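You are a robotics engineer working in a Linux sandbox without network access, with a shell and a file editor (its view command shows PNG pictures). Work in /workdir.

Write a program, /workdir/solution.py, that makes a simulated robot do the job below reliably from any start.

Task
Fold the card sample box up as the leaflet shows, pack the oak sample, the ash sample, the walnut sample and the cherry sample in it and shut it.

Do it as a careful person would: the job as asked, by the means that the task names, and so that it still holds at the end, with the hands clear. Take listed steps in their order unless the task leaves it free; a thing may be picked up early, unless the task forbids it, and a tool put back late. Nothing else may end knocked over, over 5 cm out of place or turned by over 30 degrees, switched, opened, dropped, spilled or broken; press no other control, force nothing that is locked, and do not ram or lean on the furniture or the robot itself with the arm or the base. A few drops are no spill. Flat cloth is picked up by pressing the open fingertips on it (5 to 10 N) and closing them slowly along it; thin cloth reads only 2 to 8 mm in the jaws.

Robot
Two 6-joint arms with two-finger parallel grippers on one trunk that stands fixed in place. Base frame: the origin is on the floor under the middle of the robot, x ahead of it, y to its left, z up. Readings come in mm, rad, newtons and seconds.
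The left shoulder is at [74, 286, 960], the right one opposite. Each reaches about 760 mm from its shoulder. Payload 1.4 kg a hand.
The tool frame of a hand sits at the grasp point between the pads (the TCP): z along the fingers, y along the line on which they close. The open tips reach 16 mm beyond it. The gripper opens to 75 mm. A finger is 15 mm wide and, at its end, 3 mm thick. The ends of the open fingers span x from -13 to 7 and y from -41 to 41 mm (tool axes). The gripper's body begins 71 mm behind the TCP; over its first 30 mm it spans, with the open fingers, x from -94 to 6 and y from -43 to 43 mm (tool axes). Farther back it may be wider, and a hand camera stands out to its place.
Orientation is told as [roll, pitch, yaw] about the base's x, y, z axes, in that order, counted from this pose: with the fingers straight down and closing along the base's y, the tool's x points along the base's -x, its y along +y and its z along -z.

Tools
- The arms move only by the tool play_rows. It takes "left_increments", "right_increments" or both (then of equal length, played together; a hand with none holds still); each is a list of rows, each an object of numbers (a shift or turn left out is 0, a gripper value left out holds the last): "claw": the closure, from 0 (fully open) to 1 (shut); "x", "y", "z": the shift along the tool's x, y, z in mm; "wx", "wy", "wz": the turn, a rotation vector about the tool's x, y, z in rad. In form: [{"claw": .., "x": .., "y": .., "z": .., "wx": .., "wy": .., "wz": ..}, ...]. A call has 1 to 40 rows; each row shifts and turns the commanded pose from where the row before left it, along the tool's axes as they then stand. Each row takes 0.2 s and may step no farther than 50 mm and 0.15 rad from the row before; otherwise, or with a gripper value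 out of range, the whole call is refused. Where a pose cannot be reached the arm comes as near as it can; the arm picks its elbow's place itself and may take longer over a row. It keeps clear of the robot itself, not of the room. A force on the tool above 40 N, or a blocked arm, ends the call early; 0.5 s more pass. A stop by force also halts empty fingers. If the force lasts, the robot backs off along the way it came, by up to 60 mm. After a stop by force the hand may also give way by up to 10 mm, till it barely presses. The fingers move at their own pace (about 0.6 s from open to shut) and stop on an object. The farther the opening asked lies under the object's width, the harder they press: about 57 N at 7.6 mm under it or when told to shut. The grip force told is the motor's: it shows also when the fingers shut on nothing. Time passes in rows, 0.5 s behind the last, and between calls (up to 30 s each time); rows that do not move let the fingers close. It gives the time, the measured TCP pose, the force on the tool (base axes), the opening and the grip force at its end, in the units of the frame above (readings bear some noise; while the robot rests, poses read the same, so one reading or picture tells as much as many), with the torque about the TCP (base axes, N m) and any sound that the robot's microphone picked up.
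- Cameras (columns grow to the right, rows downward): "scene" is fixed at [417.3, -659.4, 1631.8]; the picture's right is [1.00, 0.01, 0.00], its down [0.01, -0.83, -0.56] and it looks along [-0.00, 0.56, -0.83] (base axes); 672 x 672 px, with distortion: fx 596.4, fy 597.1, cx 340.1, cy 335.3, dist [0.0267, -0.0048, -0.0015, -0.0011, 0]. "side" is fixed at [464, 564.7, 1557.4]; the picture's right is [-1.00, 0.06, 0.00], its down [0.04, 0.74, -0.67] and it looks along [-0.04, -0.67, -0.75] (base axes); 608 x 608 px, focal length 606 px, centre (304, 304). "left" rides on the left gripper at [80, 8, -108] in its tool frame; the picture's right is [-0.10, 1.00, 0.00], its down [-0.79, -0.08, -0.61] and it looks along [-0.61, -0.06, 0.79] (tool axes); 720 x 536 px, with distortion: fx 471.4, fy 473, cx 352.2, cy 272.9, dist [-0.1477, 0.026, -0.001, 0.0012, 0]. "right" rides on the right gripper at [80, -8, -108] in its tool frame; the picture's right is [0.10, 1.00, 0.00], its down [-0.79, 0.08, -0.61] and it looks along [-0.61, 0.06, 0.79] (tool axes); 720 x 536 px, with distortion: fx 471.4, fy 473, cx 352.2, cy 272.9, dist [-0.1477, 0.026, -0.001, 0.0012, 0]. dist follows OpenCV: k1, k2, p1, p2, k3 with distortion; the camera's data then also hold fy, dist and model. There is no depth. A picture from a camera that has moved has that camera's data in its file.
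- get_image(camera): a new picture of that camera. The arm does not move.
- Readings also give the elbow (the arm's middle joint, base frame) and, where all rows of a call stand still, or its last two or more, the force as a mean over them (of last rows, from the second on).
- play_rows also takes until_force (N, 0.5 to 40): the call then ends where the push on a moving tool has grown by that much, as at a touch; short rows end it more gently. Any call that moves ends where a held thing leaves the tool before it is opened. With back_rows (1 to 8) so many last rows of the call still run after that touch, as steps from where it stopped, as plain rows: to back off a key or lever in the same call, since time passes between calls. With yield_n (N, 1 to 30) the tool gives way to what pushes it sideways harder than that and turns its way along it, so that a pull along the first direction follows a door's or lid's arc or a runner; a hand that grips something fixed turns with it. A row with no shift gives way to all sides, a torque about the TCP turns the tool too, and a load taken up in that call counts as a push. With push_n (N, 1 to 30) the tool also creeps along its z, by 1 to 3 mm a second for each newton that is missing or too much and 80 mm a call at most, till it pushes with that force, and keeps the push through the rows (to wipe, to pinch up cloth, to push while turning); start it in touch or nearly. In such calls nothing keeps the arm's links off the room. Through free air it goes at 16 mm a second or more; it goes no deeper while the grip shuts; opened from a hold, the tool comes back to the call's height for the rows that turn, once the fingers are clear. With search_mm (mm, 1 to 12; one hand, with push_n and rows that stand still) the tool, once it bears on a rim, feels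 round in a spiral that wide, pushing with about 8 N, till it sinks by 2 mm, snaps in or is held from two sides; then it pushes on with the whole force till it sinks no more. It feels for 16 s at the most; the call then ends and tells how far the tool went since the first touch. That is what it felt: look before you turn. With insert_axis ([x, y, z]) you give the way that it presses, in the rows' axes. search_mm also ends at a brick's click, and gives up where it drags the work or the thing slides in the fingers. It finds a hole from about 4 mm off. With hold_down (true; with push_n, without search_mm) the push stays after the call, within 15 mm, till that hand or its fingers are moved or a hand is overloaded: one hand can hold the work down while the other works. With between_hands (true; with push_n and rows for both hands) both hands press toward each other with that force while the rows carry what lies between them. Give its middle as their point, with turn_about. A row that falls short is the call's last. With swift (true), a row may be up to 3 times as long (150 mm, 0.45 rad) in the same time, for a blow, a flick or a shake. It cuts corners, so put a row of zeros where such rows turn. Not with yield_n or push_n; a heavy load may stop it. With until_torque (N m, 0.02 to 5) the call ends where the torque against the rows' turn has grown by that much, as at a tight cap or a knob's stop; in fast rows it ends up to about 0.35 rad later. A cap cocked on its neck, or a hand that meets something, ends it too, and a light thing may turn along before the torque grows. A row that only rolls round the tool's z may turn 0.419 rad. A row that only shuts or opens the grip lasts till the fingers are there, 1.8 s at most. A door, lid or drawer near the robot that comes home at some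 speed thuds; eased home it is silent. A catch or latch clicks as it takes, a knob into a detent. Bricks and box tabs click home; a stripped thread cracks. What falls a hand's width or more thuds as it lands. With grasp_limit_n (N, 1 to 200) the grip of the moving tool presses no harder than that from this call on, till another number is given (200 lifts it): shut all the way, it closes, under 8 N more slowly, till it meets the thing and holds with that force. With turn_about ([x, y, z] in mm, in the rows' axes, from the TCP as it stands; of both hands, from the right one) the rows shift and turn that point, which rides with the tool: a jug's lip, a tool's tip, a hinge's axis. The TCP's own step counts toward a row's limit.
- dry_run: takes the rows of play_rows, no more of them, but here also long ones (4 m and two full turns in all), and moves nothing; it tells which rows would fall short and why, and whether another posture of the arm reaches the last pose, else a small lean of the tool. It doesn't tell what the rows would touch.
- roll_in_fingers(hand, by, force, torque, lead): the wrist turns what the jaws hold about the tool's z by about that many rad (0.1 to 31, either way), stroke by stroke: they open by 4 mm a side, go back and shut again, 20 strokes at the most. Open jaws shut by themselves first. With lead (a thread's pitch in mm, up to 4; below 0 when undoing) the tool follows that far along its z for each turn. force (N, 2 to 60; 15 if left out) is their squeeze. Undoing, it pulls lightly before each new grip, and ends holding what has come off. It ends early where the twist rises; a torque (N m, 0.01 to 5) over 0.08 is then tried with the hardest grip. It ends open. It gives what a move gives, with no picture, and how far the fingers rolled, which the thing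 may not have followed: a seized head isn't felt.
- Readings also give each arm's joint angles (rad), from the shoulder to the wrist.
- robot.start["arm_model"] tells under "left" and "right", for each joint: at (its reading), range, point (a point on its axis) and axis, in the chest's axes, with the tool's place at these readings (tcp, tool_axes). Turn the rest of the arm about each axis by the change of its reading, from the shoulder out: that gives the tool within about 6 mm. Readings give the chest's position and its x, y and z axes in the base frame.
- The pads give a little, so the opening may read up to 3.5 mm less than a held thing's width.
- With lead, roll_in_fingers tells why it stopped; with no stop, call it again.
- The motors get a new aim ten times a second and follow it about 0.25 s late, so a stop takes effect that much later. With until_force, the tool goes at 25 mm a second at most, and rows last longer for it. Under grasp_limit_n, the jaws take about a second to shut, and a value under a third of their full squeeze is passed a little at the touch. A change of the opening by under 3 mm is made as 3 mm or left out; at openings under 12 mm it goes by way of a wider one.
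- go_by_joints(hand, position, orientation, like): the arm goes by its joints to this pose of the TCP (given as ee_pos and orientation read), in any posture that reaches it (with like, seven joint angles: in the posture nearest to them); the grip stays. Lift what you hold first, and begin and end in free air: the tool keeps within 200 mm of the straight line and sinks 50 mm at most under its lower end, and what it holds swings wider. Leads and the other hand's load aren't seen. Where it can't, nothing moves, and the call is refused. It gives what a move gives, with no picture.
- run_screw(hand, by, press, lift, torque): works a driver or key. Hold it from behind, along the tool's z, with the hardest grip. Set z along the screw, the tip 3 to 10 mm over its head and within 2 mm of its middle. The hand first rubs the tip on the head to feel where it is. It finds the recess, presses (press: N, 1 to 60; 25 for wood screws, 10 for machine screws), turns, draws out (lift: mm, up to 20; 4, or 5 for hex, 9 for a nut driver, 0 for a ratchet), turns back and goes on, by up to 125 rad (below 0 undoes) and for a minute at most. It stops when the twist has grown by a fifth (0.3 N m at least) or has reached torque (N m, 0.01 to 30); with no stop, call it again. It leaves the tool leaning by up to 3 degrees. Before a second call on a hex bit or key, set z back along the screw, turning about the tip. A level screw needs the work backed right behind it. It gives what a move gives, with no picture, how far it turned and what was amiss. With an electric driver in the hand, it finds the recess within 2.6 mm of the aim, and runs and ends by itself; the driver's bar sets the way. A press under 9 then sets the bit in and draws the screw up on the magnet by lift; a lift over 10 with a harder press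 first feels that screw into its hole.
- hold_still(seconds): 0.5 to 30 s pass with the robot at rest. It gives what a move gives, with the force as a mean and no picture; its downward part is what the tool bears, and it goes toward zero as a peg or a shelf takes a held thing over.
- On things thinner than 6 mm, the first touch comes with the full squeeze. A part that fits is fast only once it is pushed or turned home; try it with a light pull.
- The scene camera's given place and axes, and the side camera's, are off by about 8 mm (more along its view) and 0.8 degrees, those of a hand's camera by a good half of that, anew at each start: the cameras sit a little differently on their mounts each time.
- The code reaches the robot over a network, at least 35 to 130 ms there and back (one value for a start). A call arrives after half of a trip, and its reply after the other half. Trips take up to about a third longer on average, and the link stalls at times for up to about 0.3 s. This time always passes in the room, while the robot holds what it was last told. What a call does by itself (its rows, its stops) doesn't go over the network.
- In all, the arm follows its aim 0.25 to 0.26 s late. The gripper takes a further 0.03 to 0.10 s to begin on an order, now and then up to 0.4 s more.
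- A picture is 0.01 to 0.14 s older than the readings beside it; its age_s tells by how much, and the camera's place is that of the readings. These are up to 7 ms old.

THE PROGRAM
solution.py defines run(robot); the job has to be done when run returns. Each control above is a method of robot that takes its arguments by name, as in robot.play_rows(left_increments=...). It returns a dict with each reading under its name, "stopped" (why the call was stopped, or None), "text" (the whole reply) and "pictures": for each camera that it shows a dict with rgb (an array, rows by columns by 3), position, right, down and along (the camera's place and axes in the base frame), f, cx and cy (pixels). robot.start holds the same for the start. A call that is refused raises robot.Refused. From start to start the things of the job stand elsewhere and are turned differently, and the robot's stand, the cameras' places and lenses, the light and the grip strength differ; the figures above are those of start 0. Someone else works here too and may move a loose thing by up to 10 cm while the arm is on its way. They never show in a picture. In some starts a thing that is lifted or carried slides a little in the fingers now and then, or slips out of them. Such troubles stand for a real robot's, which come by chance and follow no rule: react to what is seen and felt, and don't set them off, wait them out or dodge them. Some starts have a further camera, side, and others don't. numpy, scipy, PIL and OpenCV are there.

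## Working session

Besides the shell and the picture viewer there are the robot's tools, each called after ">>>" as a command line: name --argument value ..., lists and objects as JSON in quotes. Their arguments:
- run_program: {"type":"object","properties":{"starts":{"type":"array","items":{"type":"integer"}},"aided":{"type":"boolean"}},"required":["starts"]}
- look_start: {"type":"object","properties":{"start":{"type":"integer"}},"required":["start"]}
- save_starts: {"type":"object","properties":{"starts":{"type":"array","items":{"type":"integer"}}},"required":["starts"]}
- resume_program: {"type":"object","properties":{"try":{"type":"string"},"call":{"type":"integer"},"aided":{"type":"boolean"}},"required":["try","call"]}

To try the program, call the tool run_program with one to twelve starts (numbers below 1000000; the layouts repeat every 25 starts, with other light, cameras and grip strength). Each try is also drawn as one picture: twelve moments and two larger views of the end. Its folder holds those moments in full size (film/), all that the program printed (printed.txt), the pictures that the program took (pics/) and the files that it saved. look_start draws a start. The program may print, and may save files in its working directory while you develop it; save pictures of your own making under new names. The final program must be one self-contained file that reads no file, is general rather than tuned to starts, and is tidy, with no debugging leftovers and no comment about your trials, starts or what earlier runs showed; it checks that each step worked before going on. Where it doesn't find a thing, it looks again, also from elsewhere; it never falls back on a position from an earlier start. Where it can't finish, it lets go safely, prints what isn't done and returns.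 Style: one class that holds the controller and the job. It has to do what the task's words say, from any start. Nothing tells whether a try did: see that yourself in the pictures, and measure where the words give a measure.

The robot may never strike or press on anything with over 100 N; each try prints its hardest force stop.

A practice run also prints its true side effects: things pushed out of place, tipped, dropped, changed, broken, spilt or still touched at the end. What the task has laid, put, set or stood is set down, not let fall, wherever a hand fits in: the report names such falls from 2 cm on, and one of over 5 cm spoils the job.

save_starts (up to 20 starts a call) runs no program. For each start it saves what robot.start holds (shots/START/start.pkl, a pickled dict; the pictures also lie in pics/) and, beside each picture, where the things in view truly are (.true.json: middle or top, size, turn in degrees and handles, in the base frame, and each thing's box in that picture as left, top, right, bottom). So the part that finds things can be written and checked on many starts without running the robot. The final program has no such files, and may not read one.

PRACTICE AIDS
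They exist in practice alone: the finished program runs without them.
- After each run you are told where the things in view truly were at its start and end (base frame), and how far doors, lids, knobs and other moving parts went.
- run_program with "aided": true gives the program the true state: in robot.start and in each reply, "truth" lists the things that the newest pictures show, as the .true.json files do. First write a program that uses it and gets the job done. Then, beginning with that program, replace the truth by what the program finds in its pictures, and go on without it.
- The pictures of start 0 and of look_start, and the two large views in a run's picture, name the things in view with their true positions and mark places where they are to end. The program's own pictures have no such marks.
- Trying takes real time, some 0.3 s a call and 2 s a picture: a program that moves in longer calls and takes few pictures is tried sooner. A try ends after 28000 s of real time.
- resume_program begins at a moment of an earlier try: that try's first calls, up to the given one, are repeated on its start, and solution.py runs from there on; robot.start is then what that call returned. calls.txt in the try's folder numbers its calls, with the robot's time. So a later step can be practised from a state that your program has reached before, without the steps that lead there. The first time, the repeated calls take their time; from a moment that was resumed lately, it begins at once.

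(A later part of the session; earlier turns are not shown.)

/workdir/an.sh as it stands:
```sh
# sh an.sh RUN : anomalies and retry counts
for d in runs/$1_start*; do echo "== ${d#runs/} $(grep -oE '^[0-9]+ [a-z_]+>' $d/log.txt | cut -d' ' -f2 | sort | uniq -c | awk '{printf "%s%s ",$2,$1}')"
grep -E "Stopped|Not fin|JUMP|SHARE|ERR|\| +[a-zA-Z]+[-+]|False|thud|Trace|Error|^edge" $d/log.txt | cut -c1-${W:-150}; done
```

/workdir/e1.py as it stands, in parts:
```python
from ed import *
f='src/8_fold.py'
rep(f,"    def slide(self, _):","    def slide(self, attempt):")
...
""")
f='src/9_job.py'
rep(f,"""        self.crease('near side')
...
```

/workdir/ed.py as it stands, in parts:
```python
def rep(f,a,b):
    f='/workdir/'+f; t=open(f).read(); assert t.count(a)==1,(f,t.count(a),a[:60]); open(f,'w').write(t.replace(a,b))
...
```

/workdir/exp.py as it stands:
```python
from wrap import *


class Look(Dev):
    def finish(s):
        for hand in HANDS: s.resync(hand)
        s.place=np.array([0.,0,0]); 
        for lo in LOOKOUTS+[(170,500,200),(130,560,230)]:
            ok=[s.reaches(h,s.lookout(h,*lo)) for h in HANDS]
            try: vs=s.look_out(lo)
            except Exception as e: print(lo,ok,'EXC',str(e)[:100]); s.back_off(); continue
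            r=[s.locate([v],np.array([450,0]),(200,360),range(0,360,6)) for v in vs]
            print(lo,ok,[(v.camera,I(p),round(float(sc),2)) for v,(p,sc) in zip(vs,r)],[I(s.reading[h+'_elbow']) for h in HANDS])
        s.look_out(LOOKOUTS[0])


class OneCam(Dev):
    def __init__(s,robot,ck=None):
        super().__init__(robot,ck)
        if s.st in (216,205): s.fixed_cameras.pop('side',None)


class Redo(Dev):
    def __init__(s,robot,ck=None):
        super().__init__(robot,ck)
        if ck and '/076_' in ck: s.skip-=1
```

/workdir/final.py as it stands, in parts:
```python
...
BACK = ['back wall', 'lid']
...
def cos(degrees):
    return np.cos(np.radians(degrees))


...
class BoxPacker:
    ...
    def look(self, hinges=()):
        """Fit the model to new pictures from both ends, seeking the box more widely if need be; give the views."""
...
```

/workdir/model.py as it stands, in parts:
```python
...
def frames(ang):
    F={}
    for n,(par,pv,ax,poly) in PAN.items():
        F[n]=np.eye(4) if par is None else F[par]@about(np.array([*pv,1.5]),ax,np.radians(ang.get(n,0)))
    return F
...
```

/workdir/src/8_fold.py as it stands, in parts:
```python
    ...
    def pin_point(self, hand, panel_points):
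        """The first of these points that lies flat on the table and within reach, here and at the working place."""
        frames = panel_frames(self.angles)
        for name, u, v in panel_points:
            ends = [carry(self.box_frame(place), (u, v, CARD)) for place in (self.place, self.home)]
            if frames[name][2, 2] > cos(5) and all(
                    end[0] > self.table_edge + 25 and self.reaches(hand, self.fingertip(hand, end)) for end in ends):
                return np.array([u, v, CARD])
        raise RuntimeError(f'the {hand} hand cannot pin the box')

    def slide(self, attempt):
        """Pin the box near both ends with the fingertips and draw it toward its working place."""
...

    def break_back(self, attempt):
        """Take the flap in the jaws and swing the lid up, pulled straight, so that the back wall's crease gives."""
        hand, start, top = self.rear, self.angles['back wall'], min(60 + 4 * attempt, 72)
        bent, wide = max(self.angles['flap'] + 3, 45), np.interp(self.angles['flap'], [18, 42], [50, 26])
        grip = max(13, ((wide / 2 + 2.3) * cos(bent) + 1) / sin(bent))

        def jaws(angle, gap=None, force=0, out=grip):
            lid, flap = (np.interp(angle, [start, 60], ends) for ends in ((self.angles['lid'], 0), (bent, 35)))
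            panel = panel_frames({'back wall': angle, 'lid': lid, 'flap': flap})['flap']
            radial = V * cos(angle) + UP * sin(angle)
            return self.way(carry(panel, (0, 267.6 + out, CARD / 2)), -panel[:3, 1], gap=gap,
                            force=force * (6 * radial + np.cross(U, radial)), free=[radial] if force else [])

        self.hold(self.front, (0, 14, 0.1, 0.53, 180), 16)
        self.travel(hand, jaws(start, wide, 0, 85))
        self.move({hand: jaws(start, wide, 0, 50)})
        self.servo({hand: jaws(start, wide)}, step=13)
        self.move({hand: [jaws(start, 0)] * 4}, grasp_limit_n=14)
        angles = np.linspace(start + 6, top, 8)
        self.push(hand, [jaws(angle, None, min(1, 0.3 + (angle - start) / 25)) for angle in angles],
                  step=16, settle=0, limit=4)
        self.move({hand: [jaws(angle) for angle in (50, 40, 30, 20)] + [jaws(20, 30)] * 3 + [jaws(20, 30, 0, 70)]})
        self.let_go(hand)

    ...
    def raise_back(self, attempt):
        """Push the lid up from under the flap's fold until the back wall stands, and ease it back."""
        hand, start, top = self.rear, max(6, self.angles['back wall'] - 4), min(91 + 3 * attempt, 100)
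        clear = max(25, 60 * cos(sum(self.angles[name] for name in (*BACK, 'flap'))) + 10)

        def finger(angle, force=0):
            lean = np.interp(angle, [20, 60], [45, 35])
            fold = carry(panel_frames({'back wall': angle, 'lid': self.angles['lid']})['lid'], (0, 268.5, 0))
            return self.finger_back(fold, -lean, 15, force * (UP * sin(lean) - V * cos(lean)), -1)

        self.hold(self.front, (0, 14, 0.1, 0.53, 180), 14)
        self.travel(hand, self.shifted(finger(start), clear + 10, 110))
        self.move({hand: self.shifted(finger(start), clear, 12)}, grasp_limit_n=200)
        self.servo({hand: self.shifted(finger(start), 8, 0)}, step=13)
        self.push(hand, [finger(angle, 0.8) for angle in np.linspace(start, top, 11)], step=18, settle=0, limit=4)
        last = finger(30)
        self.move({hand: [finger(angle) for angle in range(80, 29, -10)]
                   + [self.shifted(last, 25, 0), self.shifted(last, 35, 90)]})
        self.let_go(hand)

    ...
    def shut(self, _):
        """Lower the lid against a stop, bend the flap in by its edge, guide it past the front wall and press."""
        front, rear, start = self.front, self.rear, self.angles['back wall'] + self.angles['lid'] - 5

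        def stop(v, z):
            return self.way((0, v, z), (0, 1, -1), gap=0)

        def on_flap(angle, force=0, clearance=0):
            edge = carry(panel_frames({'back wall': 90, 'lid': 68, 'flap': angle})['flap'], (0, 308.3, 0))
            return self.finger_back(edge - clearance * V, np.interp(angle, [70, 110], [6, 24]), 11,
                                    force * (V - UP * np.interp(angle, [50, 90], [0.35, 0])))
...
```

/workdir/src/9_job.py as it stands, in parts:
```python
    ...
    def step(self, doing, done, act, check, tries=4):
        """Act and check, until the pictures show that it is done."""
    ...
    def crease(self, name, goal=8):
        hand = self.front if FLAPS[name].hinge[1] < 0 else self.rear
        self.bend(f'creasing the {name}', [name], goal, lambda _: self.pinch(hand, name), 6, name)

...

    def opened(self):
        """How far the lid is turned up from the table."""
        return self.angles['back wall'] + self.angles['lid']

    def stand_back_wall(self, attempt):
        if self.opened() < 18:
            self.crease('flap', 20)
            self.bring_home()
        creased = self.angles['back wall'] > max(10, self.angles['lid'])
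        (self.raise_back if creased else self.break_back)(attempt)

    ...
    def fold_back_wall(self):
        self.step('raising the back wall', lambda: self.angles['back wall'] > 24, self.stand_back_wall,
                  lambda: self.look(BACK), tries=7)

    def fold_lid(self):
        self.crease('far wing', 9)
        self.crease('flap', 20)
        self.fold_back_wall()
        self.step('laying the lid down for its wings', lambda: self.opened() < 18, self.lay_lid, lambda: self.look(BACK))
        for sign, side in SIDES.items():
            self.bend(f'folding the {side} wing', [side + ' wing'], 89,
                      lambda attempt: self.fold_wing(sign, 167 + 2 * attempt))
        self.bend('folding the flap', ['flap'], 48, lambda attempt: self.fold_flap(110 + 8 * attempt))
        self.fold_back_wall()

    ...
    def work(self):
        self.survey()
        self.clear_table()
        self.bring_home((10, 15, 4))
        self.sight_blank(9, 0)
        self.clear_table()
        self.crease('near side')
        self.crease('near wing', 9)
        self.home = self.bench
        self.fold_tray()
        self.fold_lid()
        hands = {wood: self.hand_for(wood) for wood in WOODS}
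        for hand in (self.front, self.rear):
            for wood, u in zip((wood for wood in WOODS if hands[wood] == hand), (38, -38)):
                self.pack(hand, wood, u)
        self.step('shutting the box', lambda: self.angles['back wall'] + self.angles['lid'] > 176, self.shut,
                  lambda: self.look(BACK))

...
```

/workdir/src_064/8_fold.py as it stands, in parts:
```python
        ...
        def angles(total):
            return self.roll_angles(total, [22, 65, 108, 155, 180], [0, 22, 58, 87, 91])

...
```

```bash
cd /workdir && python3 - <<'E'
from ed import *
rep('src/9_job.py',"""        self.crease('flap', 20)
        self.fold_back_wall()
        self.step('laying the lid down for its wings', lambda: self.opened() < 18, self.lay_lid, lambda: self.look(BACK))
""","""        self.fold_back_wall()
        self.step('laying the lid down', lambda: self.lid_turn() < 18, self.lay_lid, lambda: self.look(BACK))
""")
rep('src/9_job.py',"""    def fold_lid(self):
""","""    def fold_lid(self):
        \"\"\"Fold the back wall, then the lid's wings and flap against the table, and stand the lid up again.\"\"\"
""")
rep('src/9_job.py',"""    def opened(self):
        \"\"\"How far the lid is turned up from the table.\"\"\"
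        return self.angles['back wall'] + self.angles['lid']

""","")
rep('src/9_job.py',"if self.opened() < 18:","if self.lid_turn() < 18:")
rep('src/9_job.py',"""lambda: self.angles['back wall'] + self.angles['lid'] > 176, self.shut,
                  lambda: self.look(BACK))""","""lambda: self.lid_turn() > 176, self.shut, lambda: self.look(BACK))""")
rep('src/8_fold.py',"self.angles['back wall'] + self.angles['lid'] - 5","self.lid_turn() - 5")
rep('src/8_fold.py',"""    def break_back(self, attempt):
""","""    def lid_turn(self):
        \"\"\"How far the lid is turned from lying flat on the table.\"\"\"
        return self.angles['back wall'] + self.angles['lid']

    def break_back(self, attempt):
""")
rep('src/8_fold.py',"max(25, 60 * cos(sum(self.angles[name] for name in (*BACK, 'flap'))) + 10)","max(25, 10 + 60 * cos(self.lid_turn() + self.angles['flap']))")
rep('src/8_fold.py',"if frames[name][2, 2] > cos(5) and all(","if frames[name][2, 2] > cos(18 if name == 'lid' else 5) and all(")
E
cat >> exp.py <<'E'


class Nudge(Dev):
    """force a slide with the lid laid down again"""
    def lay_lid(s,a):
        super().lay_lid(a)
        if s.st%4==1 and not a: s.home=s.home+(0,-20*s.mirror,0); s.tight=1
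    def fold_flap(s,top):
        super().fold_flap(top)
        if s.st%4==2 and top==110: s.tight=1
    tight=0
    def bring_home(s,tolerance=(12,30,6),flap=None):
        if s.tight: s.tight=0; s.slide(0); s.look()
        super().bring_home(tolerance,flap)
E
sh mk.sh "cls=Nudge,vision=True"; awk 'length>120' final.py; python3 fk.py 8 299 0 2>&1 | tail -4 | cut -c1-200; diff final_077.py final.py | grep -c '^[<>]'
```

```text
ok
   right oak [516,-287,-124] (0, 21) -> [426,83,-183]
   right ash [433,-335,-177] (0, 21) -> [350,87,-183]
packing the ash sample {'cmd transfer': (24, (10, 15), 'transfer', '[-15,-175,180]')}
8 calls 896 {}
62
```

>>> run_program --starts '[501,505,510,518,503,504,515,507]' --aided true

```text
start 501: the program ran to its end; ended at 2273 s after 1316 calls; force stops 0; side effects: none; picture: runs/081_start501/film.png
truly, at the start (base frame, mm): card sample box middle [467.0, 1.0, 741.0], turned -1.0 degrees; oak sample middle [578.0, -382.0, 748.0], turned 118.0 degrees; card sample box inside top [467.0, 3.0, 743.0], turned -1.0 degrees; ash sample middle [425.0, -283.0, 748.0], turned -22.0 degrees; walnut sample middle [309.0, 160.0, 748.0], turned -68.0 degrees; cherry sample middle [510.0, 429.0, 748.0], turned 1.0 degrees; card sample box left lid wing middle [363.0, 201.0, 741.0], turned to 0.0 degrees (shut 90.0, open 0.0); card sample box left back ear middle [352.0, 102.0, 741.0], turned to 0.0 degrees (shut 90.0, open 0.0); card sample box lid middle [468.0, 197.0, 741.0], turned to 0.0 degrees (shut 90.0, open 0.0); card sample box back wall middle [467.0, 102.0, 741.0], turned to -0.0 degrees (shut 90.0, open 0.0); card sample box lid flap middle [469.0, 288.0, 741.0], turned to 0.0 degrees (shut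 90.0, open 0.0); card sample box left side middle [351.0, 2.0, 741.0], turned to 0.0 degrees (shut 90.0, open 0.0); card sample box right lid wing middle [574.0, 199.0, 741.0], turned to 0.0 degrees (shut 90.0, open 0.0); card sample box right back ear middle [583.0, 100.0, 741.0], turned to 0.0 degrees (shut 90.0, open 0.0); card sample box left front ear middle [350.0, -101.0, 741.0], turned to -0.0 degrees (shut 90.0, open 0.0); card sample box right side middle [582.0, 0.0, 741.0], turned to 0.0 degrees (shut 90.0, open 0.0)
truly, at the end (base frame, mm): card sample box middle [390.0, -131.0, 741.0], turned 5.0 degrees; card sample box wall top middle [396.0, -205.0, 790.0], turned to 87.8 degrees (shut 90.0, open 0.0); card sample box front wall middle [396.0, -208.0, 766.0], turned to 89.4 degrees (shut 90.0, open 0.0); card sample box inner wall middle [396.0, -201.0, 766.0], turned to 91.4 degrees (shut 90.0, open 0.0); card sample box lid middle [389.0, -124.0, 787.0], turned to 94.6 degrees (shut 90.0, open 0.0); card sample box left side middle [298.0, -139.0, 766.0], turned to 89.7 degrees (shut 90.0, open 0.0); card sample box left lid wing middle [304.0, -134.0, 768.0], turned to 95.1 degrees (shut 90.0, open 0.0); card sample box back wall middle [383.0, -54.0, 766.0], turned to 87.5 degrees (shut 90.0, open 0.0); card sample box right side middle [481.0, -124.0, 766.0], turned to 89.7 degrees (shut 90.0, open 0.0); sample box leaflet middle [772.0, 116.0, 873.0], turned -88.0 degrees
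truly, parts that move: card sample box left lid wing turns from 90 (shut) to 0 (open) degrees: 0 at the start, 0 to 169 on the way, 95.1 at the end; card sample box left back ear turns from 90 (shut) to 0 (open) degrees: 0 at the start, -29.2 to 156.5 on the way, 89.4 at the end; card sample box lid turns from 90 (shut) to 0 (open) degrees: 0 at the start, 0 to 95 on the way, 94.6 at the end; card sample box back wall turns from 90 (shut) to 0 (open) degrees: -0 at the start, -1.1 to 90.5 on the way, 87.5 at the end; card sample box lid flap turns from 90 (shut) to 0 (open) degrees: 0 at the start, 0 to 117 on the way, 85.1 at the end; card sample box left side turns from 90 (shut) to 0 (open) degrees: 0 at the start, 0 to 147.3 on the way, 89.7 at the end; card sample box right lid wing turns from 90 (shut) to 0 (open) degrees: 0 at the start, 0 to 172 on the way, 95.7 at the end; card sample box right back ear turns from 90 (shut) to 0 (open) degrees: 0 at the start, -17.6 to 154.7 on the way, 89.4 at the end
shutting the box

start 505: the program ran to its end; ended at 2491 s after 1499 calls; force stops 0; side effects: none; picture: runs/081_start505/film.png
truly, at the start (base frame, mm): card sample box middle [461.0, -126.0, 741.0], turned -27.0 degrees; oak sample middle [586.0, -474.0, 748.0], turned 112.0 degrees; card sample box inside top [462.0, -125.0, 743.0], turned -27.0 degrees; ash sample middle [533.0, -375.0, 748.0], turned 38.0 degrees; walnut sample middle [405.0, 203.0, 748.0], turned 171.0 degrees; cherry sample middle [630.0, 284.0, 748.0], turned -57.0 degrees; card sample box left back ear middle [403.0, 15.0, 741.0], turned to 0.0 degrees (shut 90.0, open 0.0); card sample box left side middle [358.0, -74.0, 741.0], turned to 0.0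 degrees (shut 90.0, open 0.0); card sample box left lid wing middle [457.0, 99.0, 741.0], turned to 0.0 degrees (shut 90.0, open 0.0); card sample box left front ear middle [312.0, -166.0, 741.0], turned to -0.0 degrees (shut 90.0, open 0.0); card sample box back wall middle [507.0, -36.0, 741.0], turned to -0.0 degrees (shut 90.0, open 0.0); card sample box lid middle [550.0, 49.0, 741.0], turned to 0.0 degrees (shut 90.0, open 0.0); card sample box inner wall middle [392.0, -265.0, 741.0], turned to 0.0 degrees (shut 90.0, open 0.0); card sample box front wall middle [416.0, -216.0, 741.0], turned to -0.0 degrees (shut 90.0, open 0.0); card sample box wall top middle [404.0, -241.0, 741.0], turned to -0.0 degrees (shut 90.0, open 0.0); card sample box lid flap middle [591.0, 130.0, 741.0], turned to 0.0 degrees (shut 90.0, open 0.0)
truly, at the end (base frame, mm): card sample box middle [395.0, -118.0, 741.0], turned 4.0 degrees; oak sample middle [421.0, -390.0, 748.0], turned 76.0 degrees; card sample box wall top middle [401.0, -191.0, 790.0], turned to 87.7 degrees (shut 90.0, open 0.0); card sample box front wall middle [401.0, -194.0, 766.0], turned to 89.4 degrees (shut 90.0, open 0.0); card sample box inner wall middle [400.0, -187.0, 766.0], turned to 91.5 degrees (shut 90.0, open 0.0); card sample box lid middle [395.0, -111.0, 787.0], turned to 94.6 degrees (shut 90.0, open 0.0); card sample box left side middle [304.0, -125.0, 766.0], turned to 89.7 degrees (shut 90.0, open 0.0); card sample box left lid wing middle [309.0, -120.0, 768.0], turned to 92.8 degrees (shut 90.0, open 0.0); card sample box back wall middle [389.0, -40.0, 766.0], turned to 87.5 degrees (shut 90.0, open 0.0); card sample box right side middle [486.0, -111.0, 766.0], turned to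 89.7 degrees (shut 90.0, open 0.0)
truly, parts that move: card sample box left back ear turns from 90 (shut) to 0 (open) degrees: 0 at the start, -38 to 157.1 on the way, 89.4 at the end; card sample box left side turns from 90 (shut) to 0 (open) degrees: 0 at the start, 0 to 149.5 on the way, 89.7 at the end; card sample box left lid wing turns from 90 (shut) to 0 (open) degrees: 0 at the start, 0 to 168.1 on the way, 92.8 at the end; card sample box left front ear turns from 90 (shut) to 0 (open) degrees: -0 at the start, -38.1 to 158.5 on the way, 89.6 at the end; card sample box back wall turns from 90 (shut) to 0 (open) degrees: -0 at the start, -0 to 90.5 on the way, 87.5 at the end; card sample box lid turns from 90 (shut) to 0 (open) degrees: 0 at the start, -3 to 95.1 on the way, 94.6 at the end; card sample box inner wall turns from 90 (shut) to 0 (open) degrees: 0 at the start, 0 to 127.5 on the way, 91.5 at the end; card sample box front wall turns from 90 (shut) to 0 (open) degrees: -0 at the start, -0.1 to 90.6 on the way, 89.4 at the end
shutting the box

start 510: the program ran to its end; ended at 2331 s after 1372 calls; force stops 0; side effects: none; picture: runs/081_start510/film.png
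truly, at the start (base frame, mm): card sample box middle [463.0, -30.0, 741.0], turned -14.0 degrees; oak sample middle [412.0, -383.0, 748.0], turned -138.0 degrees; card sample box inside top [463.0, -28.0, 743.0], turned -14.0 degrees; ash sample middle [717.0, -310.0, 748.0], turned 111.0 degrees; walnut sample middle [605.0, 448.0, 748.0], turned -19.0 degrees; cherry sample middle [465.0, 336.0, 748.0], turned -115.0 degrees; card sample box inner wall middle [425.0, -180.0, 741.0], turned to 0.0 degrees (shut 90.0, open 0.0); card sample box left front ear middle [326.0, -101.0, 741.0], turned to -0.0 degrees (shut 90.0, open 0.0); card sample box wall top middle [431.0, -154.0, 741.0], turned to -0.0 degrees (shut 90.0, open 0.0); card sample box front wall middle [438.0, -127.0, 741.0], turned to -0.0 degrees (shut 90.0, open 0.0); card sample box left back ear middle [375.0, 96.0, 741.0], turned to 0.0 degrees (shut 90.0, open 0.0); card sample box left side middle [351.0, -1.0, 741.0], turned to 0.0 degrees (shut 90.0, open 0.0); card sample box left lid wing middle [409.0, 189.0, 741.0], turned to 0.0 degrees (shut 90.0, open 0.0); card sample box right front ear middle [550.0, -157.0, 741.0], turned to -0.0 degrees (shut 90.0, open 0.0); card sample box back wall middle [487.0, 68.0, 741.0], turned to -0.0 degrees (shut 90.0, open 0.0); card sample box lid middle [511.0, 161.0, 741.0], turned to 0.0 degrees (shut 90.0, open 0.0)
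truly, at the end (base frame, mm): card sample box middle [392.0, -110.0, 741.0], turned 4.0 degrees; card sample box wall top middle [397.0, -183.0, 790.0], turned to 88.6 degrees (shut 90.0, open 0.0); card sample box front wall middle [398.0, -187.0, 766.0], turned to 89.4 degrees (shut 90.0, open 0.0); card sample box inner wall middle [397.0, -180.0, 766.0], turned to 90.5 degrees (shut 90.0, open 0.0); card sample box lid middle [391.0, -103.0, 787.0], turned to 94.8 degrees (shut 90.0, open 0.0); card sample box left side middle [301.0, -117.0, 766.0], turned to 89.7 degrees (shut 90.0, open 0.0); card sample box left lid wing middle [306.0, -112.0, 768.0], turned to 94.5 degrees (shut 90.0, open 0.0); card sample box back wall middle [386.0, -33.0, 766.0], turned to 87.5 degrees (shut 90.0, open 0.0); card sample box right side middle [483.0, -103.0, 766.0], turned to 89.7 degrees (shut 90.0, open 0.0)
truly, parts that move: card sample box inner wall turns from 90 (shut) to 0 (open) degrees: 0 at the start, 0 to 127.3 on the way, 90.5 at the end; card sample box left front ear turns from 90 (shut) to 0 (open) degrees: -0 at the start, -31.9 to 159.5 on the way, 89.6 at the end; card sample box wall top turns from 90 (shut) to 0 (open) degrees: -0 at the start, -0.5 to 89.6 on the way, 88.6 at the end; card sample box front wall turns from 90 (shut) to 0 (open) degrees: -0 at the start, -0.1 to 90.7 on the way, 89.4 at the end; card sample box left back ear turns from 90 (shut) to 0 (open) degrees: 0 at the start, -31.9 to 154.9 on the way, 89.4 at the end; card sample box left side turns from 90 (shut) to 0 (open) degrees: 0 at the start, 0 to 148 on the way, 89.7 at the end; card sample box left lid wing turns from 90 (shut) to 0 (open) degrees: 0 at the start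, 0 to 170.1 on the way, 94.5 at the end; card sample box right front ear turns from 90 (shut) to 0 (open) degrees: -0 at the start, -16.6 to 162.1 on the way, 89.6 at the end
shutting the box

start 518: the program ran to its end; ended at 2299 s after 1356 calls; force stops 0; side effects: none; picture: runs/081_start518/film.png
truly, at the start (base frame, mm): card sample box middle [508.0, 30.0, 741.0], turned 168.0 degrees; oak sample middle [356.0, -604.0, 748.0], turned -120.0 degrees; card sample box inside top [508.0, 28.0, 743.0], turned 168.0 degrees; ash sample middle [402.0, -481.0, 748.0], turned 2.0 degrees; walnut sample middle [313.0, -42.0, 748.0], turned -169.0 degrees; cherry sample middle [676.0, 231.0, 748.0], turned 70.0 degrees; card sample box lid flap middle [448.0, -251.0, 741.0], turned to 0.0 degrees (shut 90.0, open 0.0); card sample box right lid wing middle [364.0, -143.0, 741.0], turned to 0.0 degrees (shut 90.0, open 0.0); card sample box lid middle [467.0, -162.0, 741.0], turned to 0.0 degrees (shut 90.0, open 0.0); card sample box left lid wing middle [570.0, -187.0, 741.0], turned to 0.0 degrees (shut 90.0, open 0.0); card sample box right front ear middle [416.0, 154.0, 741.0], turned to -0.0 degrees (shut 90.0, open 0.0); card sample box right back ear middle [374.0, -44.0, 741.0], turned to 0.0 degrees (shut 90.0, open 0.0); card sample box back wall middle [487.0, -69.0, 741.0], turned to -0.0 degrees (shut 90.0, open 0.0); card sample box inner wall middle [540.0, 182.0, 741.0], turned to 0.0 degrees (shut 90.0, open 0.0); card sample box left back ear middle [600.0, -92.0, 741.0], turned to 0.0 degrees (shut 90.0, open 0.0); card sample box wall top middle [535.0, 155.0, 741.0], turned to -0.0 degrees (shut 90.0, open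 0.0)
truly, at the end (base frame, mm): card sample box middle [388.0, 111.0, 741.0], turned 176.0 degrees; card sample box wall top middle [394.0, 185.0, 790.0], turned to 88.9 degrees (shut 90.0, open 0.0); card sample box front wall middle [394.0, 188.0, 766.0], turned to 89.4 degrees (shut 90.0, open 0.0); card sample box inner wall middle [393.0, 181.0, 766.0], turned to 90.3 degrees (shut 90.0, open 0.0); card sample box lid flap middle [393.0, 176.0, 763.0], turned to 84.6 degrees (shut 90.0, open 0.0); card sample box lid middle [388.0, 104.0, 786.0], turned to 95.1 degrees (shut 90.0, open 0.0); card sample box right side middle [297.0, 118.0, 766.0], turned to 89.7 degrees (shut 90.0, open 0.0); card sample box right lid wing middle [303.0, 112.0, 768.0], turned to 96.2 degrees (shut 90.0, open 0.0); card sample box back wall middle [383.0, 34.0, 766.0], turned to 87.6 degrees (shut 90.0, open 0.0); card sample box left side middle [480.0, 105.0, 766.0], turned to 89.7 degrees (shut 90.0, open 0.0)
truly, parts that move: card sample box lid flap turns from 90 (shut) to 0 (open) degrees: 0 at the start, 0 to 109 on the way, 84.6 at the end; card sample box right lid wing turns from 90 (shut) to 0 (open) degrees: 0 at the start, 0 to 171.5 on the way, 96.2 at the end; card sample box lid turns from 90 (shut) to 0 (open) degrees: 0 at the start, -2.6 to 95.1 on the way, 95.1 at the end; card sample box left lid wing turns from 90 (shut) to 0 (open) degrees: 0 at the start, 0 to 172 on the way, 97.1 at the end; card sample box right front ear turns from 90 (shut) to 0 (open) degrees: -0 at the start, -8.8 to 159.2 on the way, 89.6 at the end; card sample box right back ear turns from 90 (shut) to 0 (open) degrees: 0 at the start, -8.7 to 155.6 on the way, 89.4 at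 the end; card sample box back wall turns from 90 (shut) to 0 (open) degrees: -0 at the start, -0 to 90.5 on the way, 87.6 at the end; card sample box inner wall turns from 90 (shut) to 0 (open) degrees: 0 at the start, 0 to 128.4 on the way, 90.3 at the end
shutting the box

start 503: the program ran to its end; ended at 2313 s after 1391 calls; force stops 0; side effects: none; picture: runs/081_start503/film.png
truly, at the start (base frame, mm): card sample box middle [392.0, -55.0, 741.0], turned 15.0 degrees; oak sample middle [589.0, -384.0, 748.0], turned 150.0 degrees; card sample box inside top [392.0, -53.0, 743.0], turned 15.0 degrees; ash sample middle [473.0, -299.0, 748.0], turned 1.0 degrees; walnut sample middle [297.0, 332.0, 748.0], turned -18.0 degrees; cherry sample middle [521.0, 434.0, 748.0], turned 94.0 degrees; card sample box left side middle [281.0, -84.0, 741.0], turned to 0.0 degrees (shut 90.0, open 0.0); card sample box lid middle [343.0, 135.0, 741.0], turned to -0.0 degrees (shut 90.0, open 0.0); card sample box left lid wing middle [240.0, 111.0, 741.0], turned to 0.0 degrees (shut 90.0, open 0.0); card sample box left front ear middle [307.0, -183.0, 741.0], turned to -0.0 degrees (shut 90.0, open 0.0); card sample box back wall middle [367.0, 43.0, 741.0], turned to -0.0 degrees (shut 90.0, open 0.0); card sample box left back ear middle [255.0, 13.0, 741.0], turned to 0.0 degrees (shut 90.0, open 0.0); card sample box front wall middle [418.0, -152.0, 741.0], turned to -0.0 degrees (shut 90.0, open 0.0); card sample box lid flap middle [320.0, 223.0, 741.0], turned to 0.0 degrees (shut 90.0, open 0.0); card sample box wall top middle [425.0, -179.0, 741.0], turned to -0.0 degrees (shut 90.0, open 0.0); card sample box right lid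 wing middle [444.0, 165.0, 741.0], turned to 0.0 degrees (shut 90.0, open 0.0)
truly, at the end (base frame, mm): card sample box middle [397.0, -108.0, 741.0], turned 4.0 degrees; card sample box inside top [397.0, -106.0, 743.0], turned 4.0 degrees; card sample box wall top middle [403.0, -181.0, 790.0], turned to 89.3 degrees (shut 90.0, open 0.0); card sample box front wall middle [403.0, -184.0, 766.0], turned to 89.4 degrees (shut 90.0, open 0.0); card sample box inner wall middle [403.0, -177.0, 766.0], turned to 89.9 degrees (shut 90.0, open 0.0); card sample box lid flap middle [402.0, -173.0, 763.0], turned to 84.6 degrees (shut 90.0, open 0.0); card sample box lid middle [397.0, -101.0, 786.0], turned to 95.0 degrees (shut 90.0, open 0.0); card sample box left side middle [306.0, -115.0, 766.0], turned to 89.7 degrees (shut 90.0, open 0.0); card sample box left lid wing middle [312.0, -109.0, 768.0], turned to 95.5 degrees (shut 90.0, open 0.0); card sample box back wall middle [392.0, -30.0, 766.0], turned to 87.6 degrees (shut 90.0, open 0.0); card sample box right lid wing middle [484.0, -97.0, 768.0], turned to 90.7 degrees (shut 90.0, open 0.0); card sample box right side middle [489.0, -101.0, 766.0], turned to 89.7 degrees (shut 90.0, open 0.0); sample box leaflet middle [798.0, -160.0, 873.0], turned -93.0 degrees
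truly, parts that move: card sample box left side turns from 90 (shut) to 0 (open) degrees: 0 at the start, 0 to 152.6 on the way, 89.7 at the end; card sample box lid turns from 90 (shut) to 0 (open) degrees: -0 at the start, -2.6 to 95 on the way, 95 at the end; card sample box left lid wing turns from 90 (shut) to 0 (open) degrees: 0 at the start, 0 to 170.9 on the way, 95.5 at the end; card sample box left front ear turns from 90 (shut) to 0 (open) degrees: -0 at the start, -48.4 to 160.7 on the way, 89.6 at the end; card sample box back wall turns from 90 (shut) to 0 (open) degrees: -0 at the start, -0 to 90.5 on the way, 87.6 at the end; card sample box left back ear turns from 90 (shut) to 0 (open) degrees: 0 at the start, -48.3 to 164 on the way, 89.6 at the end; card sample box front wall turns from 90 (shut) to 0 (open) degrees: -0 at the start, -0.1 to 90.6 on the way, 89.4 at the end; card sample box lid flap turns from 90 (shut) to 0 (open) degrees: 0 at the start, 0 to 112.6 on the way, 84.6 at the end
shutting the box

start 504: the program ran to its end; ended at 2163 s after 1268 calls; force stops 0; side effects: none; picture: runs/081_start504/film.png
truly, at the start (base frame, mm): card sample box middle [487.0, 102.0, 741.0], turned 168.0 degrees; oak sample middle [598.0, -271.0, 748.0], turned 45.0 degrees; card sample box inside top [486.0, 100.0, 743.0], turned 168.0 degrees; ash sample middle [300.0, -210.0, 748.0], turned 28.0 degrees; walnut sample middle [392.0, 334.0, 748.0], turned 158.0 degrees; cherry sample middle [515.0, 566.0, 748.0], turned -171.0 degrees; card sample box right lid wing middle [342.0, -71.0, 741.0], turned to 0.0 degrees (shut 90.0, open 0.0); card sample box right back ear middle [353.0, 28.0, 741.0], turned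 to 0.0 degrees (shut 90.0, open 0.0); card sample box right front ear middle [395.0, 226.0, 741.0], turned to -0.0 degrees (shut 90.0, open 0.0); card sample box right side middle [373.0, 126.0, 741.0], turned to 0.0 degrees (shut 90.0, open 0.0); card sample box lid middle [445.0, -90.0, 741.0], turned to 0.0 degrees (shut 90.0, open 0.0); card sample box back wall middle [465.0, 3.0, 741.0], turned to -0.0 degrees (shut 90.0, open 0.0); card sample box lid flap middle [426.0, -179.0, 741.0], turned to 0.0 degrees (shut 90.0, open 0.0); card sample box wall top middle [514.0, 227.0, 741.0], turned to -0.0 degrees (shut 90.0, open 0.0); card sample box front wall middle [508.0, 200.0, 741.0], turned to -0.0 degrees (shut 90.0, open 0.0); card sample box inner wall middle [519.0, 253.0, 741.0], turned to 0.0 degrees (shut 90.0, open 0.0)
truly, at the end (base frame, mm): card sample box middle [394.0, 105.0, 741.0], turned 176.0 degrees; card sample box wall top middle [399.0, 179.0, 790.0], turned to 88.6 degrees (shut 90.0, open 0.0); card sample box front wall middle [399.0, 182.0, 766.0], turned to 89.4 degrees (shut 90.0, open 0.0); card sample box inner wall middle [399.0, 175.0, 766.0], turned to 90.6 degrees (shut 90.0, open 0.0); card sample box lid flap middle [398.0, 170.0, 765.0], turned to 85.2 degrees (shut 90.0, open 0.0); card sample box lid middle [393.0, 98.0, 787.0], turned to 94.5 degrees (shut 90.0, open 0.0); card sample box right side middle [302.0, 112.0, 766.0], turned to 89.7 degrees (shut 90.0, open 0.0); card sample box right lid wing middle [308.0, 107.0, 769.0], turned to 94.6 degrees (shut 90.0, open 0.0); card sample box back wall middle [388.0, 28.0, 766.0], turned to 87.5 degrees (shut 90.0, open 0.0); card sample box left side middle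 [485.0, 99.0, 766.0], turned to 89.7 degrees (shut 90.0, open 0.0)
truly, parts that move: card sample box right lid wing turns from 90 (shut) to 0 (open) degrees: 0 at the start, 0 to 170.8 on the way, 94.6 at the end; card sample box right back ear turns from 90 (shut) to 0 (open) degrees: 0 at the start, -18.6 to 156.1 on the way, 89.4 at the end; card sample box right front ear turns from 90 (shut) to 0 (open) degrees: -0 at the start, -18.7 to 158.8 on the way, 89.6 at the end; card sample box right side turns from 90 (shut) to 0 (open) degrees: 0 at the start, 0 to 143.1 on the way, 89.7 at the end; card sample box lid turns from 90 (shut) to 0 (open) degrees: 0 at the start, -2.7 to 95.1 on the way, 94.5 at the end; card sample box back wall turns from 90 (shut) to 0 (open) degrees: -0 at the start, -0.1 to 90.5 on the way, 87.5 at the end; card sample box lid flap turns from 90 (shut) to 0 (open) degrees: 0 at the start, 0 to 119.6 on the way, 85.2 at the end; card sample box wall top turns from 90 (shut) to 0 (open) degrees: -0 at the start, -0.6 to 89.6 on the way, 88.6 at the end
shutting the box

start 515: the program ran to its end; ended at 2242 s after 1364 calls; force stops 0; side effects: none; picture: runs/081_start515/film.png
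truly, at the start (base frame, mm): card sample box middle [458.0, 7.0, 741.0], turned -28.0 degrees; oak sample middle [333.0, -243.0, 748.0], turned -31.0 degrees; card sample box inside top [459.0, 8.0, 743.0], turned -28.0 degrees; ash sample middle [532.0, -269.0, 748.0], turned -15.0 degrees; walnut sample middle [474.0, 372.0, 748.0], turned 8.0 degrees; cherry sample middle [439.0, 495.0, 748.0], turned 17.0 degrees; card sample box left front ear middle [308.0, -29.0, 741.0], turned to -0.0 degrees (shut 90.0, open 0.0); card sample box inner wall middle [385.0, -130.0, 741.0], turned to 0.0 degrees (shut 90.0, open 0.0); card sample box wall top middle [398.0, -106.0, 741.0], turned to -0.0 degrees (shut 90.0, open 0.0); card sample box front wall middle [411.0, -82.0, 741.0], turned to -0.0 degrees (shut 90.0, open 0.0); card sample box left side middle [356.0, 61.0, 741.0], turned to 0.0 degrees (shut 90.0, open 0.0); card sample box left back ear middle [403.0, 150.0, 741.0], turned to 0.0 degrees (shut 90.0, open 0.0); card sample box left lid wing middle [459.0, 232.0, 741.0], turned to 0.0 degrees (shut 90.0, open 0.0); card sample box right front ear middle [512.0, -138.0, 741.0], turned to -0.0 degrees (shut 90.0, open 0.0); card sample box back wall middle [505.0, 96.0, 741.0], turned to -0.0 degrees (shut 90.0, open 0.0); card sample box right side middle [560.0, -47.0, 741.0], turned to 0.0 degrees (shut 90.0, open 0.0)
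truly, at the end (base frame, mm): card sample box middle [390.0, -97.0, 741.0], turned 6.0 degrees; card sample box wall top middle [398.0, -170.0, 790.0], turned to 88.1 degrees (shut 90.0, open 0.0); card sample box front wall middle [399.0, -173.0, 766.0], turned to 89.4 degrees (shut 90.0, open 0.0); card sample box inner wall middle [398.0, -166.0, 766.0], turned to 91.0 degrees (shut 90.0, open 0.0); card sample box lid flap middle [397.0, -162.0, 765.0], turned to 85.4 degrees (shut 90.0, open 0.0); card sample box lid middle [390.0, -90.0, 787.0], turned to 94.3 degrees (shut 90.0, open 0.0); card sample box back wall middle [382.0, -20.0, 766.0], turned to 87.5 degrees (shut 90.0, open 0.0); card sample box left lid wing middle [305.0, -101.0, 769.0], turned to 95.7 degrees (shut 90.0, open 0.0); card sample box left side middle [299.0, -107.0, 766.0], turned to 89.7 degrees (shut 90.0, open 0.0); card sample box right side middle [481.0, -87.0, 766.0], turned to 89.7 degrees (shut 90.0, open 0.0)
truly, parts that move: card sample box left front ear turns from 90 (shut) to 0 (open) degrees: -0 at the start, -32.4 to 159.3 on the way, 89.6 at the end; card sample box inner wall turns from 90 (shut) to 0 (open) degrees: 0 at the start, 0 to 127.5 on the way, 91 at the end; card sample box wall top turns from 90 (shut) to 0 (open) degrees: -0 at the start, -0.5 to 89.5 on the way, 88.1 at the end; card sample box front wall turns from 90 (shut) to 0 (open) degrees: -0 at the start, -0.1 to 90.6 on the way, 89.4 at the end; card sample box left side turns from 90 (shut) to 0 (open) degrees: 0 at the start, 0 to 148.1 on the way, 89.7 at the end; card sample box left back ear turns from 90 (shut) to 0 (open) degrees: 0 at the start, -32.3 to 156.9 on the way, 89.4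 at the end; card sample box left lid wing turns from 90 (shut) to 0 (open) degrees: 0 at the start, 0 to 170.2 on the way, 95.7 at the end; card sample box right front ear turns from 90 (shut) to 0 (open) degrees: -0 at the start, -16.1 to 166 on the way, 89.6 at the end
shutting the box

start 507: the program ran to its end; ended at 2103 s after 1195 calls; force stops 0; side effects: none; picture: runs/081_start507/film.png
truly, at the start (base frame, mm): card sample box middle [411.0, -67.0, 741.0], turned 21.0 degrees; oak sample middle [446.0, -445.0, 748.0], turned 107.0 degrees; card sample box inside top [411.0, -66.0, 743.0], turned 21.0 degrees; ash sample middle [512.0, -525.0, 748.0], turned 65.0 degrees; walnut sample middle [336.0, 342.0, 748.0], turned -62.0 degrees; cherry sample middle [497.0, 273.0, 748.0], turned -97.0 degrees; card sample box lid flap middle [308.0, 201.0, 741.0], turned to 0.0 degrees (shut 90.0, open 0.0); card sample box right lid wing middle [438.0, 157.0, 741.0], turned to 0.0 degrees (shut 90.0, open 0.0); card sample box lid middle [341.0, 116.0, 741.0], turned to 0.0 degrees (shut 90.0, open 0.0); card sample box left lid wing middle [241.0, 81.0, 741.0], turned to 0.0 degrees (shut 90.0, open 0.0); card sample box left front ear middle [340.0, -204.0, 741.0], turned to -0.0 degrees (shut 90.0, open 0.0)
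truly, at the end (base frame, mm): card sample box middle [397.0, -101.0, 741.0], turned 6.0 degrees; card sample box wall top middle [404.0, -174.0, 790.0], turned to 88.7 degrees (shut 90.0, open 0.0); card sample box front wall middle [404.0, -177.0, 766.0], turned to 89.4 degrees (shut 90.0, open 0.0); card sample box inner wall middle [404.0, -170.0, 766.0], turned to 90.4 degrees (shut 90.0, open 0.0); card sample box lid flap middle [403.0, -165.0, 763.0], turned to 84.6 degrees (shut 90.0, open 0.0); card sample box lid middle [396.0, -94.0, 786.0], turned to 95.1 degrees (shut 90.0, open 0.0); card sample box left side middle [305.0, -110.0, 766.0], turned to 89.7 degrees (shut 90.0, open 0.0); card sample box left lid wing middle [311.0, -104.0, 768.0], turned to 95.5 degrees (shut 90.0, open 0.0); card sample box back wall middle [389.0, -23.0, 766.0], turned to 87.6 degrees (shut 90.0, open 0.0); card sample box right lid wing middle [480.0, -87.0, 768.0], turned to 97.1 degrees (shut 90.0, open 0.0); card sample box right side middle [488.0, -91.0, 766.0], turned to 89.7 degrees (shut 90.0, open 0.0); sample box leaflet middle [742.0, -245.0, 873.0], turned -100.0 degrees
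truly, parts that move: card sample box lid flap turns from 90 (shut) to 0 (open) degrees: 0 at the start, 0 to 110 on the way, 84.6 at the end; card sample box right lid wing turns from 90 (shut) to 0 (open) degrees: 0 at the start, 0 to 172 on the way, 97.1 at the end; card sample box lid turns from 90 (shut) to 0 (open) degrees: 0 at the start, -2.7 to 95.1 on the way, 95.1 at the end; card sample box left lid wing turns from 90 (shut) to 0 (open) degrees: 0 at the start, 0 to 171.1 on the way, 95.5 at the end; card sample box left front ear turns from 90 (shut) to 0 (open) degrees: -0 at the start, -29.7 to 160.6 on the way, 89.6 at the end; card sample box inner wall turns from 90 (shut) to 0 (open) degrees: 0 at the start, 0 to 127.8 on the way, 90.4 at the end; card sample box wall top turns from 90 (shut) to 0 (open) degrees: -0 at the start, -0.5 to 89.7 on the way, 88.7 at the end; card sample box front wall turns from 90 (shut) to 0 (open) degrees: -0 at the start, -0.1 to 90.6 on the way, 89.4 at the end
shutting the box
```

```bash
cd /workdir; W=110 sh an.sh 081 | grep -E "==|Stopped|Not fin|Trace|Error|JUMP|thud|False| (bw|lid)[-+]" | cut -c1-220; for d in runs/081_start*; do echo "${d#runs/081_start}: $(awk '/pinch>.*Fw=/{p=1} p&&/>/&&!/transfer/' $d/log.txt | sed -E 's/^[0-9]+ //; s/\[[^]]*\]//; s/ (fbe|nbe|fs|ns)=[0-9]+//g; s/\|.*//' | tr -s ' ' | tr -d '\n') $(tail -2 $d/log.txt | head -1 | cut -c1-20)"; done
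```

```text
== 081_start501 break_back>2 fold_ear>4 fold_flap>1 fold_side>2 fold_wing>2 lay_lid>1 lock_front>1 pinch>8 raise_back>2 raise_front>1 right_side>2 shut>1 slide>4 transfer>5 
== 081_start503 break_back>2 fold_ear>4 fold_flap>1 fold_side>2 fold_wing>3 lay_lid>1 lock_front>1 pinch>9 raise_back>2 raise_front>1 right_side>2 shut>1 slide>2 transfer>7 
1190 transfer> [9,6,2]  | lid+5
Stopped while packing the cherry sample: left hand out of reach, approached as far as the arm can
Stopped while packing the walnut sample: the walnut sample is not in the jaws
1325 transfer> [9,6,2]  | lid+5
== 081_start504 break_back>2 fold_ear>4 fold_flap>1 fold_side>2 fold_wing>3 lay_lid>1 lock_front>1 pinch>8 raise_back>2 raise_front>1 right_side>2 shut>1 slide>2 transfer>4 
1078 raise_back> [5,-5,-1] bw=36 fbe=84 | bw-6 lid+8 fbe-5
== 081_start505 break_back>6 fold_ear>5 fold_flap>1 fold_side>2 fold_wing>2 lay_lid>1 lock_front>1 pinch>9 raise_back>2 raise_front>1 right_side>2 shut>1 slide>4 transfer>4 
Stopped while folding the far back ear in: left hand out of reach, approached as far as the arm can
1185 break_back> [4,14,2]  | bw-7 lid+9 flap-6 nbe-7
1222 break_back> [4,15,2]  | lid+6 nbe-7
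1260 break_back> [4,16,2] bw=17 | ERR [ 1.4 -2.3 -0.4] bw-6 lid+8 nbe-7
== 081_start507 break_back>2 fold_ear>4 fold_flap>1 fold_side>2 fold_wing>2 lay_lid>1 lock_front>1 pinch>9 raise_back>2 raise_front>1 right_side>2 shut>1 slide>1 transfer>4 
1000 raise_back> [7,10,3] bw=36 | lid+6 fbe-6
   JUMP oak sample [446,-445,748] [389,-439,748] call 1004 hover
   JUMP oak sample [388,-439,749] [355,-435,748] call 1006 hover
  S 1011 oak 0.69 err [35,-3,-1] moved [-57,8] False
== 081_start510 break_back>4 fold_ear>4 fold_flap>1 fold_side>2 fold_wing>2 lay_lid>1 lock_front>1 pinch>9 raise_back>2 raise_front>1 right_side>2 shut>1 slide>4 transfer>5 
1044 break_back> [2,3,1] bw=13 flap=51 | bw-5 lid+7 fbe-6 nbe-7
== 081_start515 break_back>2 fold_ear>4 fold_flap>1 fold_side>2 fold_wing>3 lay_lid>1 lock_front>1 pinch>9 raise_back>2 raise_front>1 right_side>2 shut>1 slide>3 transfer>4 
== 081_start518 break_back>2 fold_ear>4 fold_flap>1 fold_side>2 fold_wing>3 lay_lid>1 lock_front>1 pinch>8 raise_back>2 raise_front>1 right_side>2 shut>1 slide>4 transfer>5 
501: pinch> Fw=17 pinch> flap=17 pinch> flap=29 break_back> bw=17 lid=3 raise_back> bw=38 lay_lid> bw=4 lid=0 slide> fold_wing> Fw=96 fold_wing> Nw=96 fold_flap> flap=60 break_back> bw=13 flap=54 raise_back> bw=36 shut> bw=88 lid=95 flap=85  The box is folded, p
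503: pinch> Fw=16 pinch> flap=17 pinch> flap=29 break_back> bw=19 raise_back> bw=36 lay_lid> bw=5 fold_wing> Fw=91 fold_wing> Nw=63 fold_wing> Nw=96 fold_flap> flap=56 break_back> bw=15 raise_back> bw=36 shut> bw=88 lid=95 flap=85  The box is folded, p
504: pinch> Fw=16 pinch> flap=17 pinch> flap=29 break_back> bw=18 raise_back> bw=36 lay_lid> bw=5 fold_wing> Fw=86 fold_wing> Fw=97 fold_wing> Nw=95 fold_flap> flap=54 break_back> bw=16 flap=50 raise_back> bw=36 shut> bw=88 lid=94 flap=85  The box is folded, p
505: pinch> Fw=17 pinch> flap=17 pinch> flap=28 break_back> bw=17 raise_back> bw=35 lay_lid> bw=6 slide> bw=2 fold_wing> Fw=94 fold_wing> Nw=93 fold_flap> flap=57 break_back> bw=12 flap=51 break_back> break_back> break_back> break_back> bw=17 raise_back> bw=40 lid=8 shut> bw=88 lid=95 flap=85  The box is folded, p
507: pinch> Fw=16 pinch> flap=17 pinch> flap=30 break_back> bw=19 raise_back> bw=37 lay_lid> bw=5 fold_wing> Fw=98 fold_wing> Nw=96 fold_flap> flap=55 break_back> bw=15 flap=51 raise_back> bw=36 shut> bw=88 lid=95 flap=85  The box is folded, p
510: pinch> Fw=16 pinch> flap=17 pinch> flap=29 break_back> bw=18 raise_back> bw=37 lay_lid> bw=5 fold_wing> Fw=95 fold_wing> Nw=95 fold_flap> flap=60 slide> bw=2 break_back> bw=13 flap=51 break_back> flap=48 break_back> raise_back> bw=39 lid=5 shut> bw=88 lid=95 flap=85  The box is folded, p
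515: pinch> Fw=16 pinch> flap=17 pinch> flap=28 break_back> bw=18 raise_back> bw=36 lay_lid> bw=5 fold_wing> Fw=95 fold_wing> Nw=68 fold_wing> Nw=96 fold_flap> flap=61 break_back> bw=15 flap=53 raise_back> bw=35 shut> bw=88 lid=94 flap=85  The box is folded, p
518: pinch> Fw=16 pinch> flap=17 pinch> flap=30 break_back> bw=18 raise_back> bw=36 lay_lid> bw=5 fold_wing> Fw=98 fold_wing> Nw=63 fold_wing> Nw=97 fold_flap> flap=54 slide> bw=2 break_back> bw=13 flap=48 raise_back> bw=35 shut> bw=88 lid=95 flap=85  The box is folded, p
```

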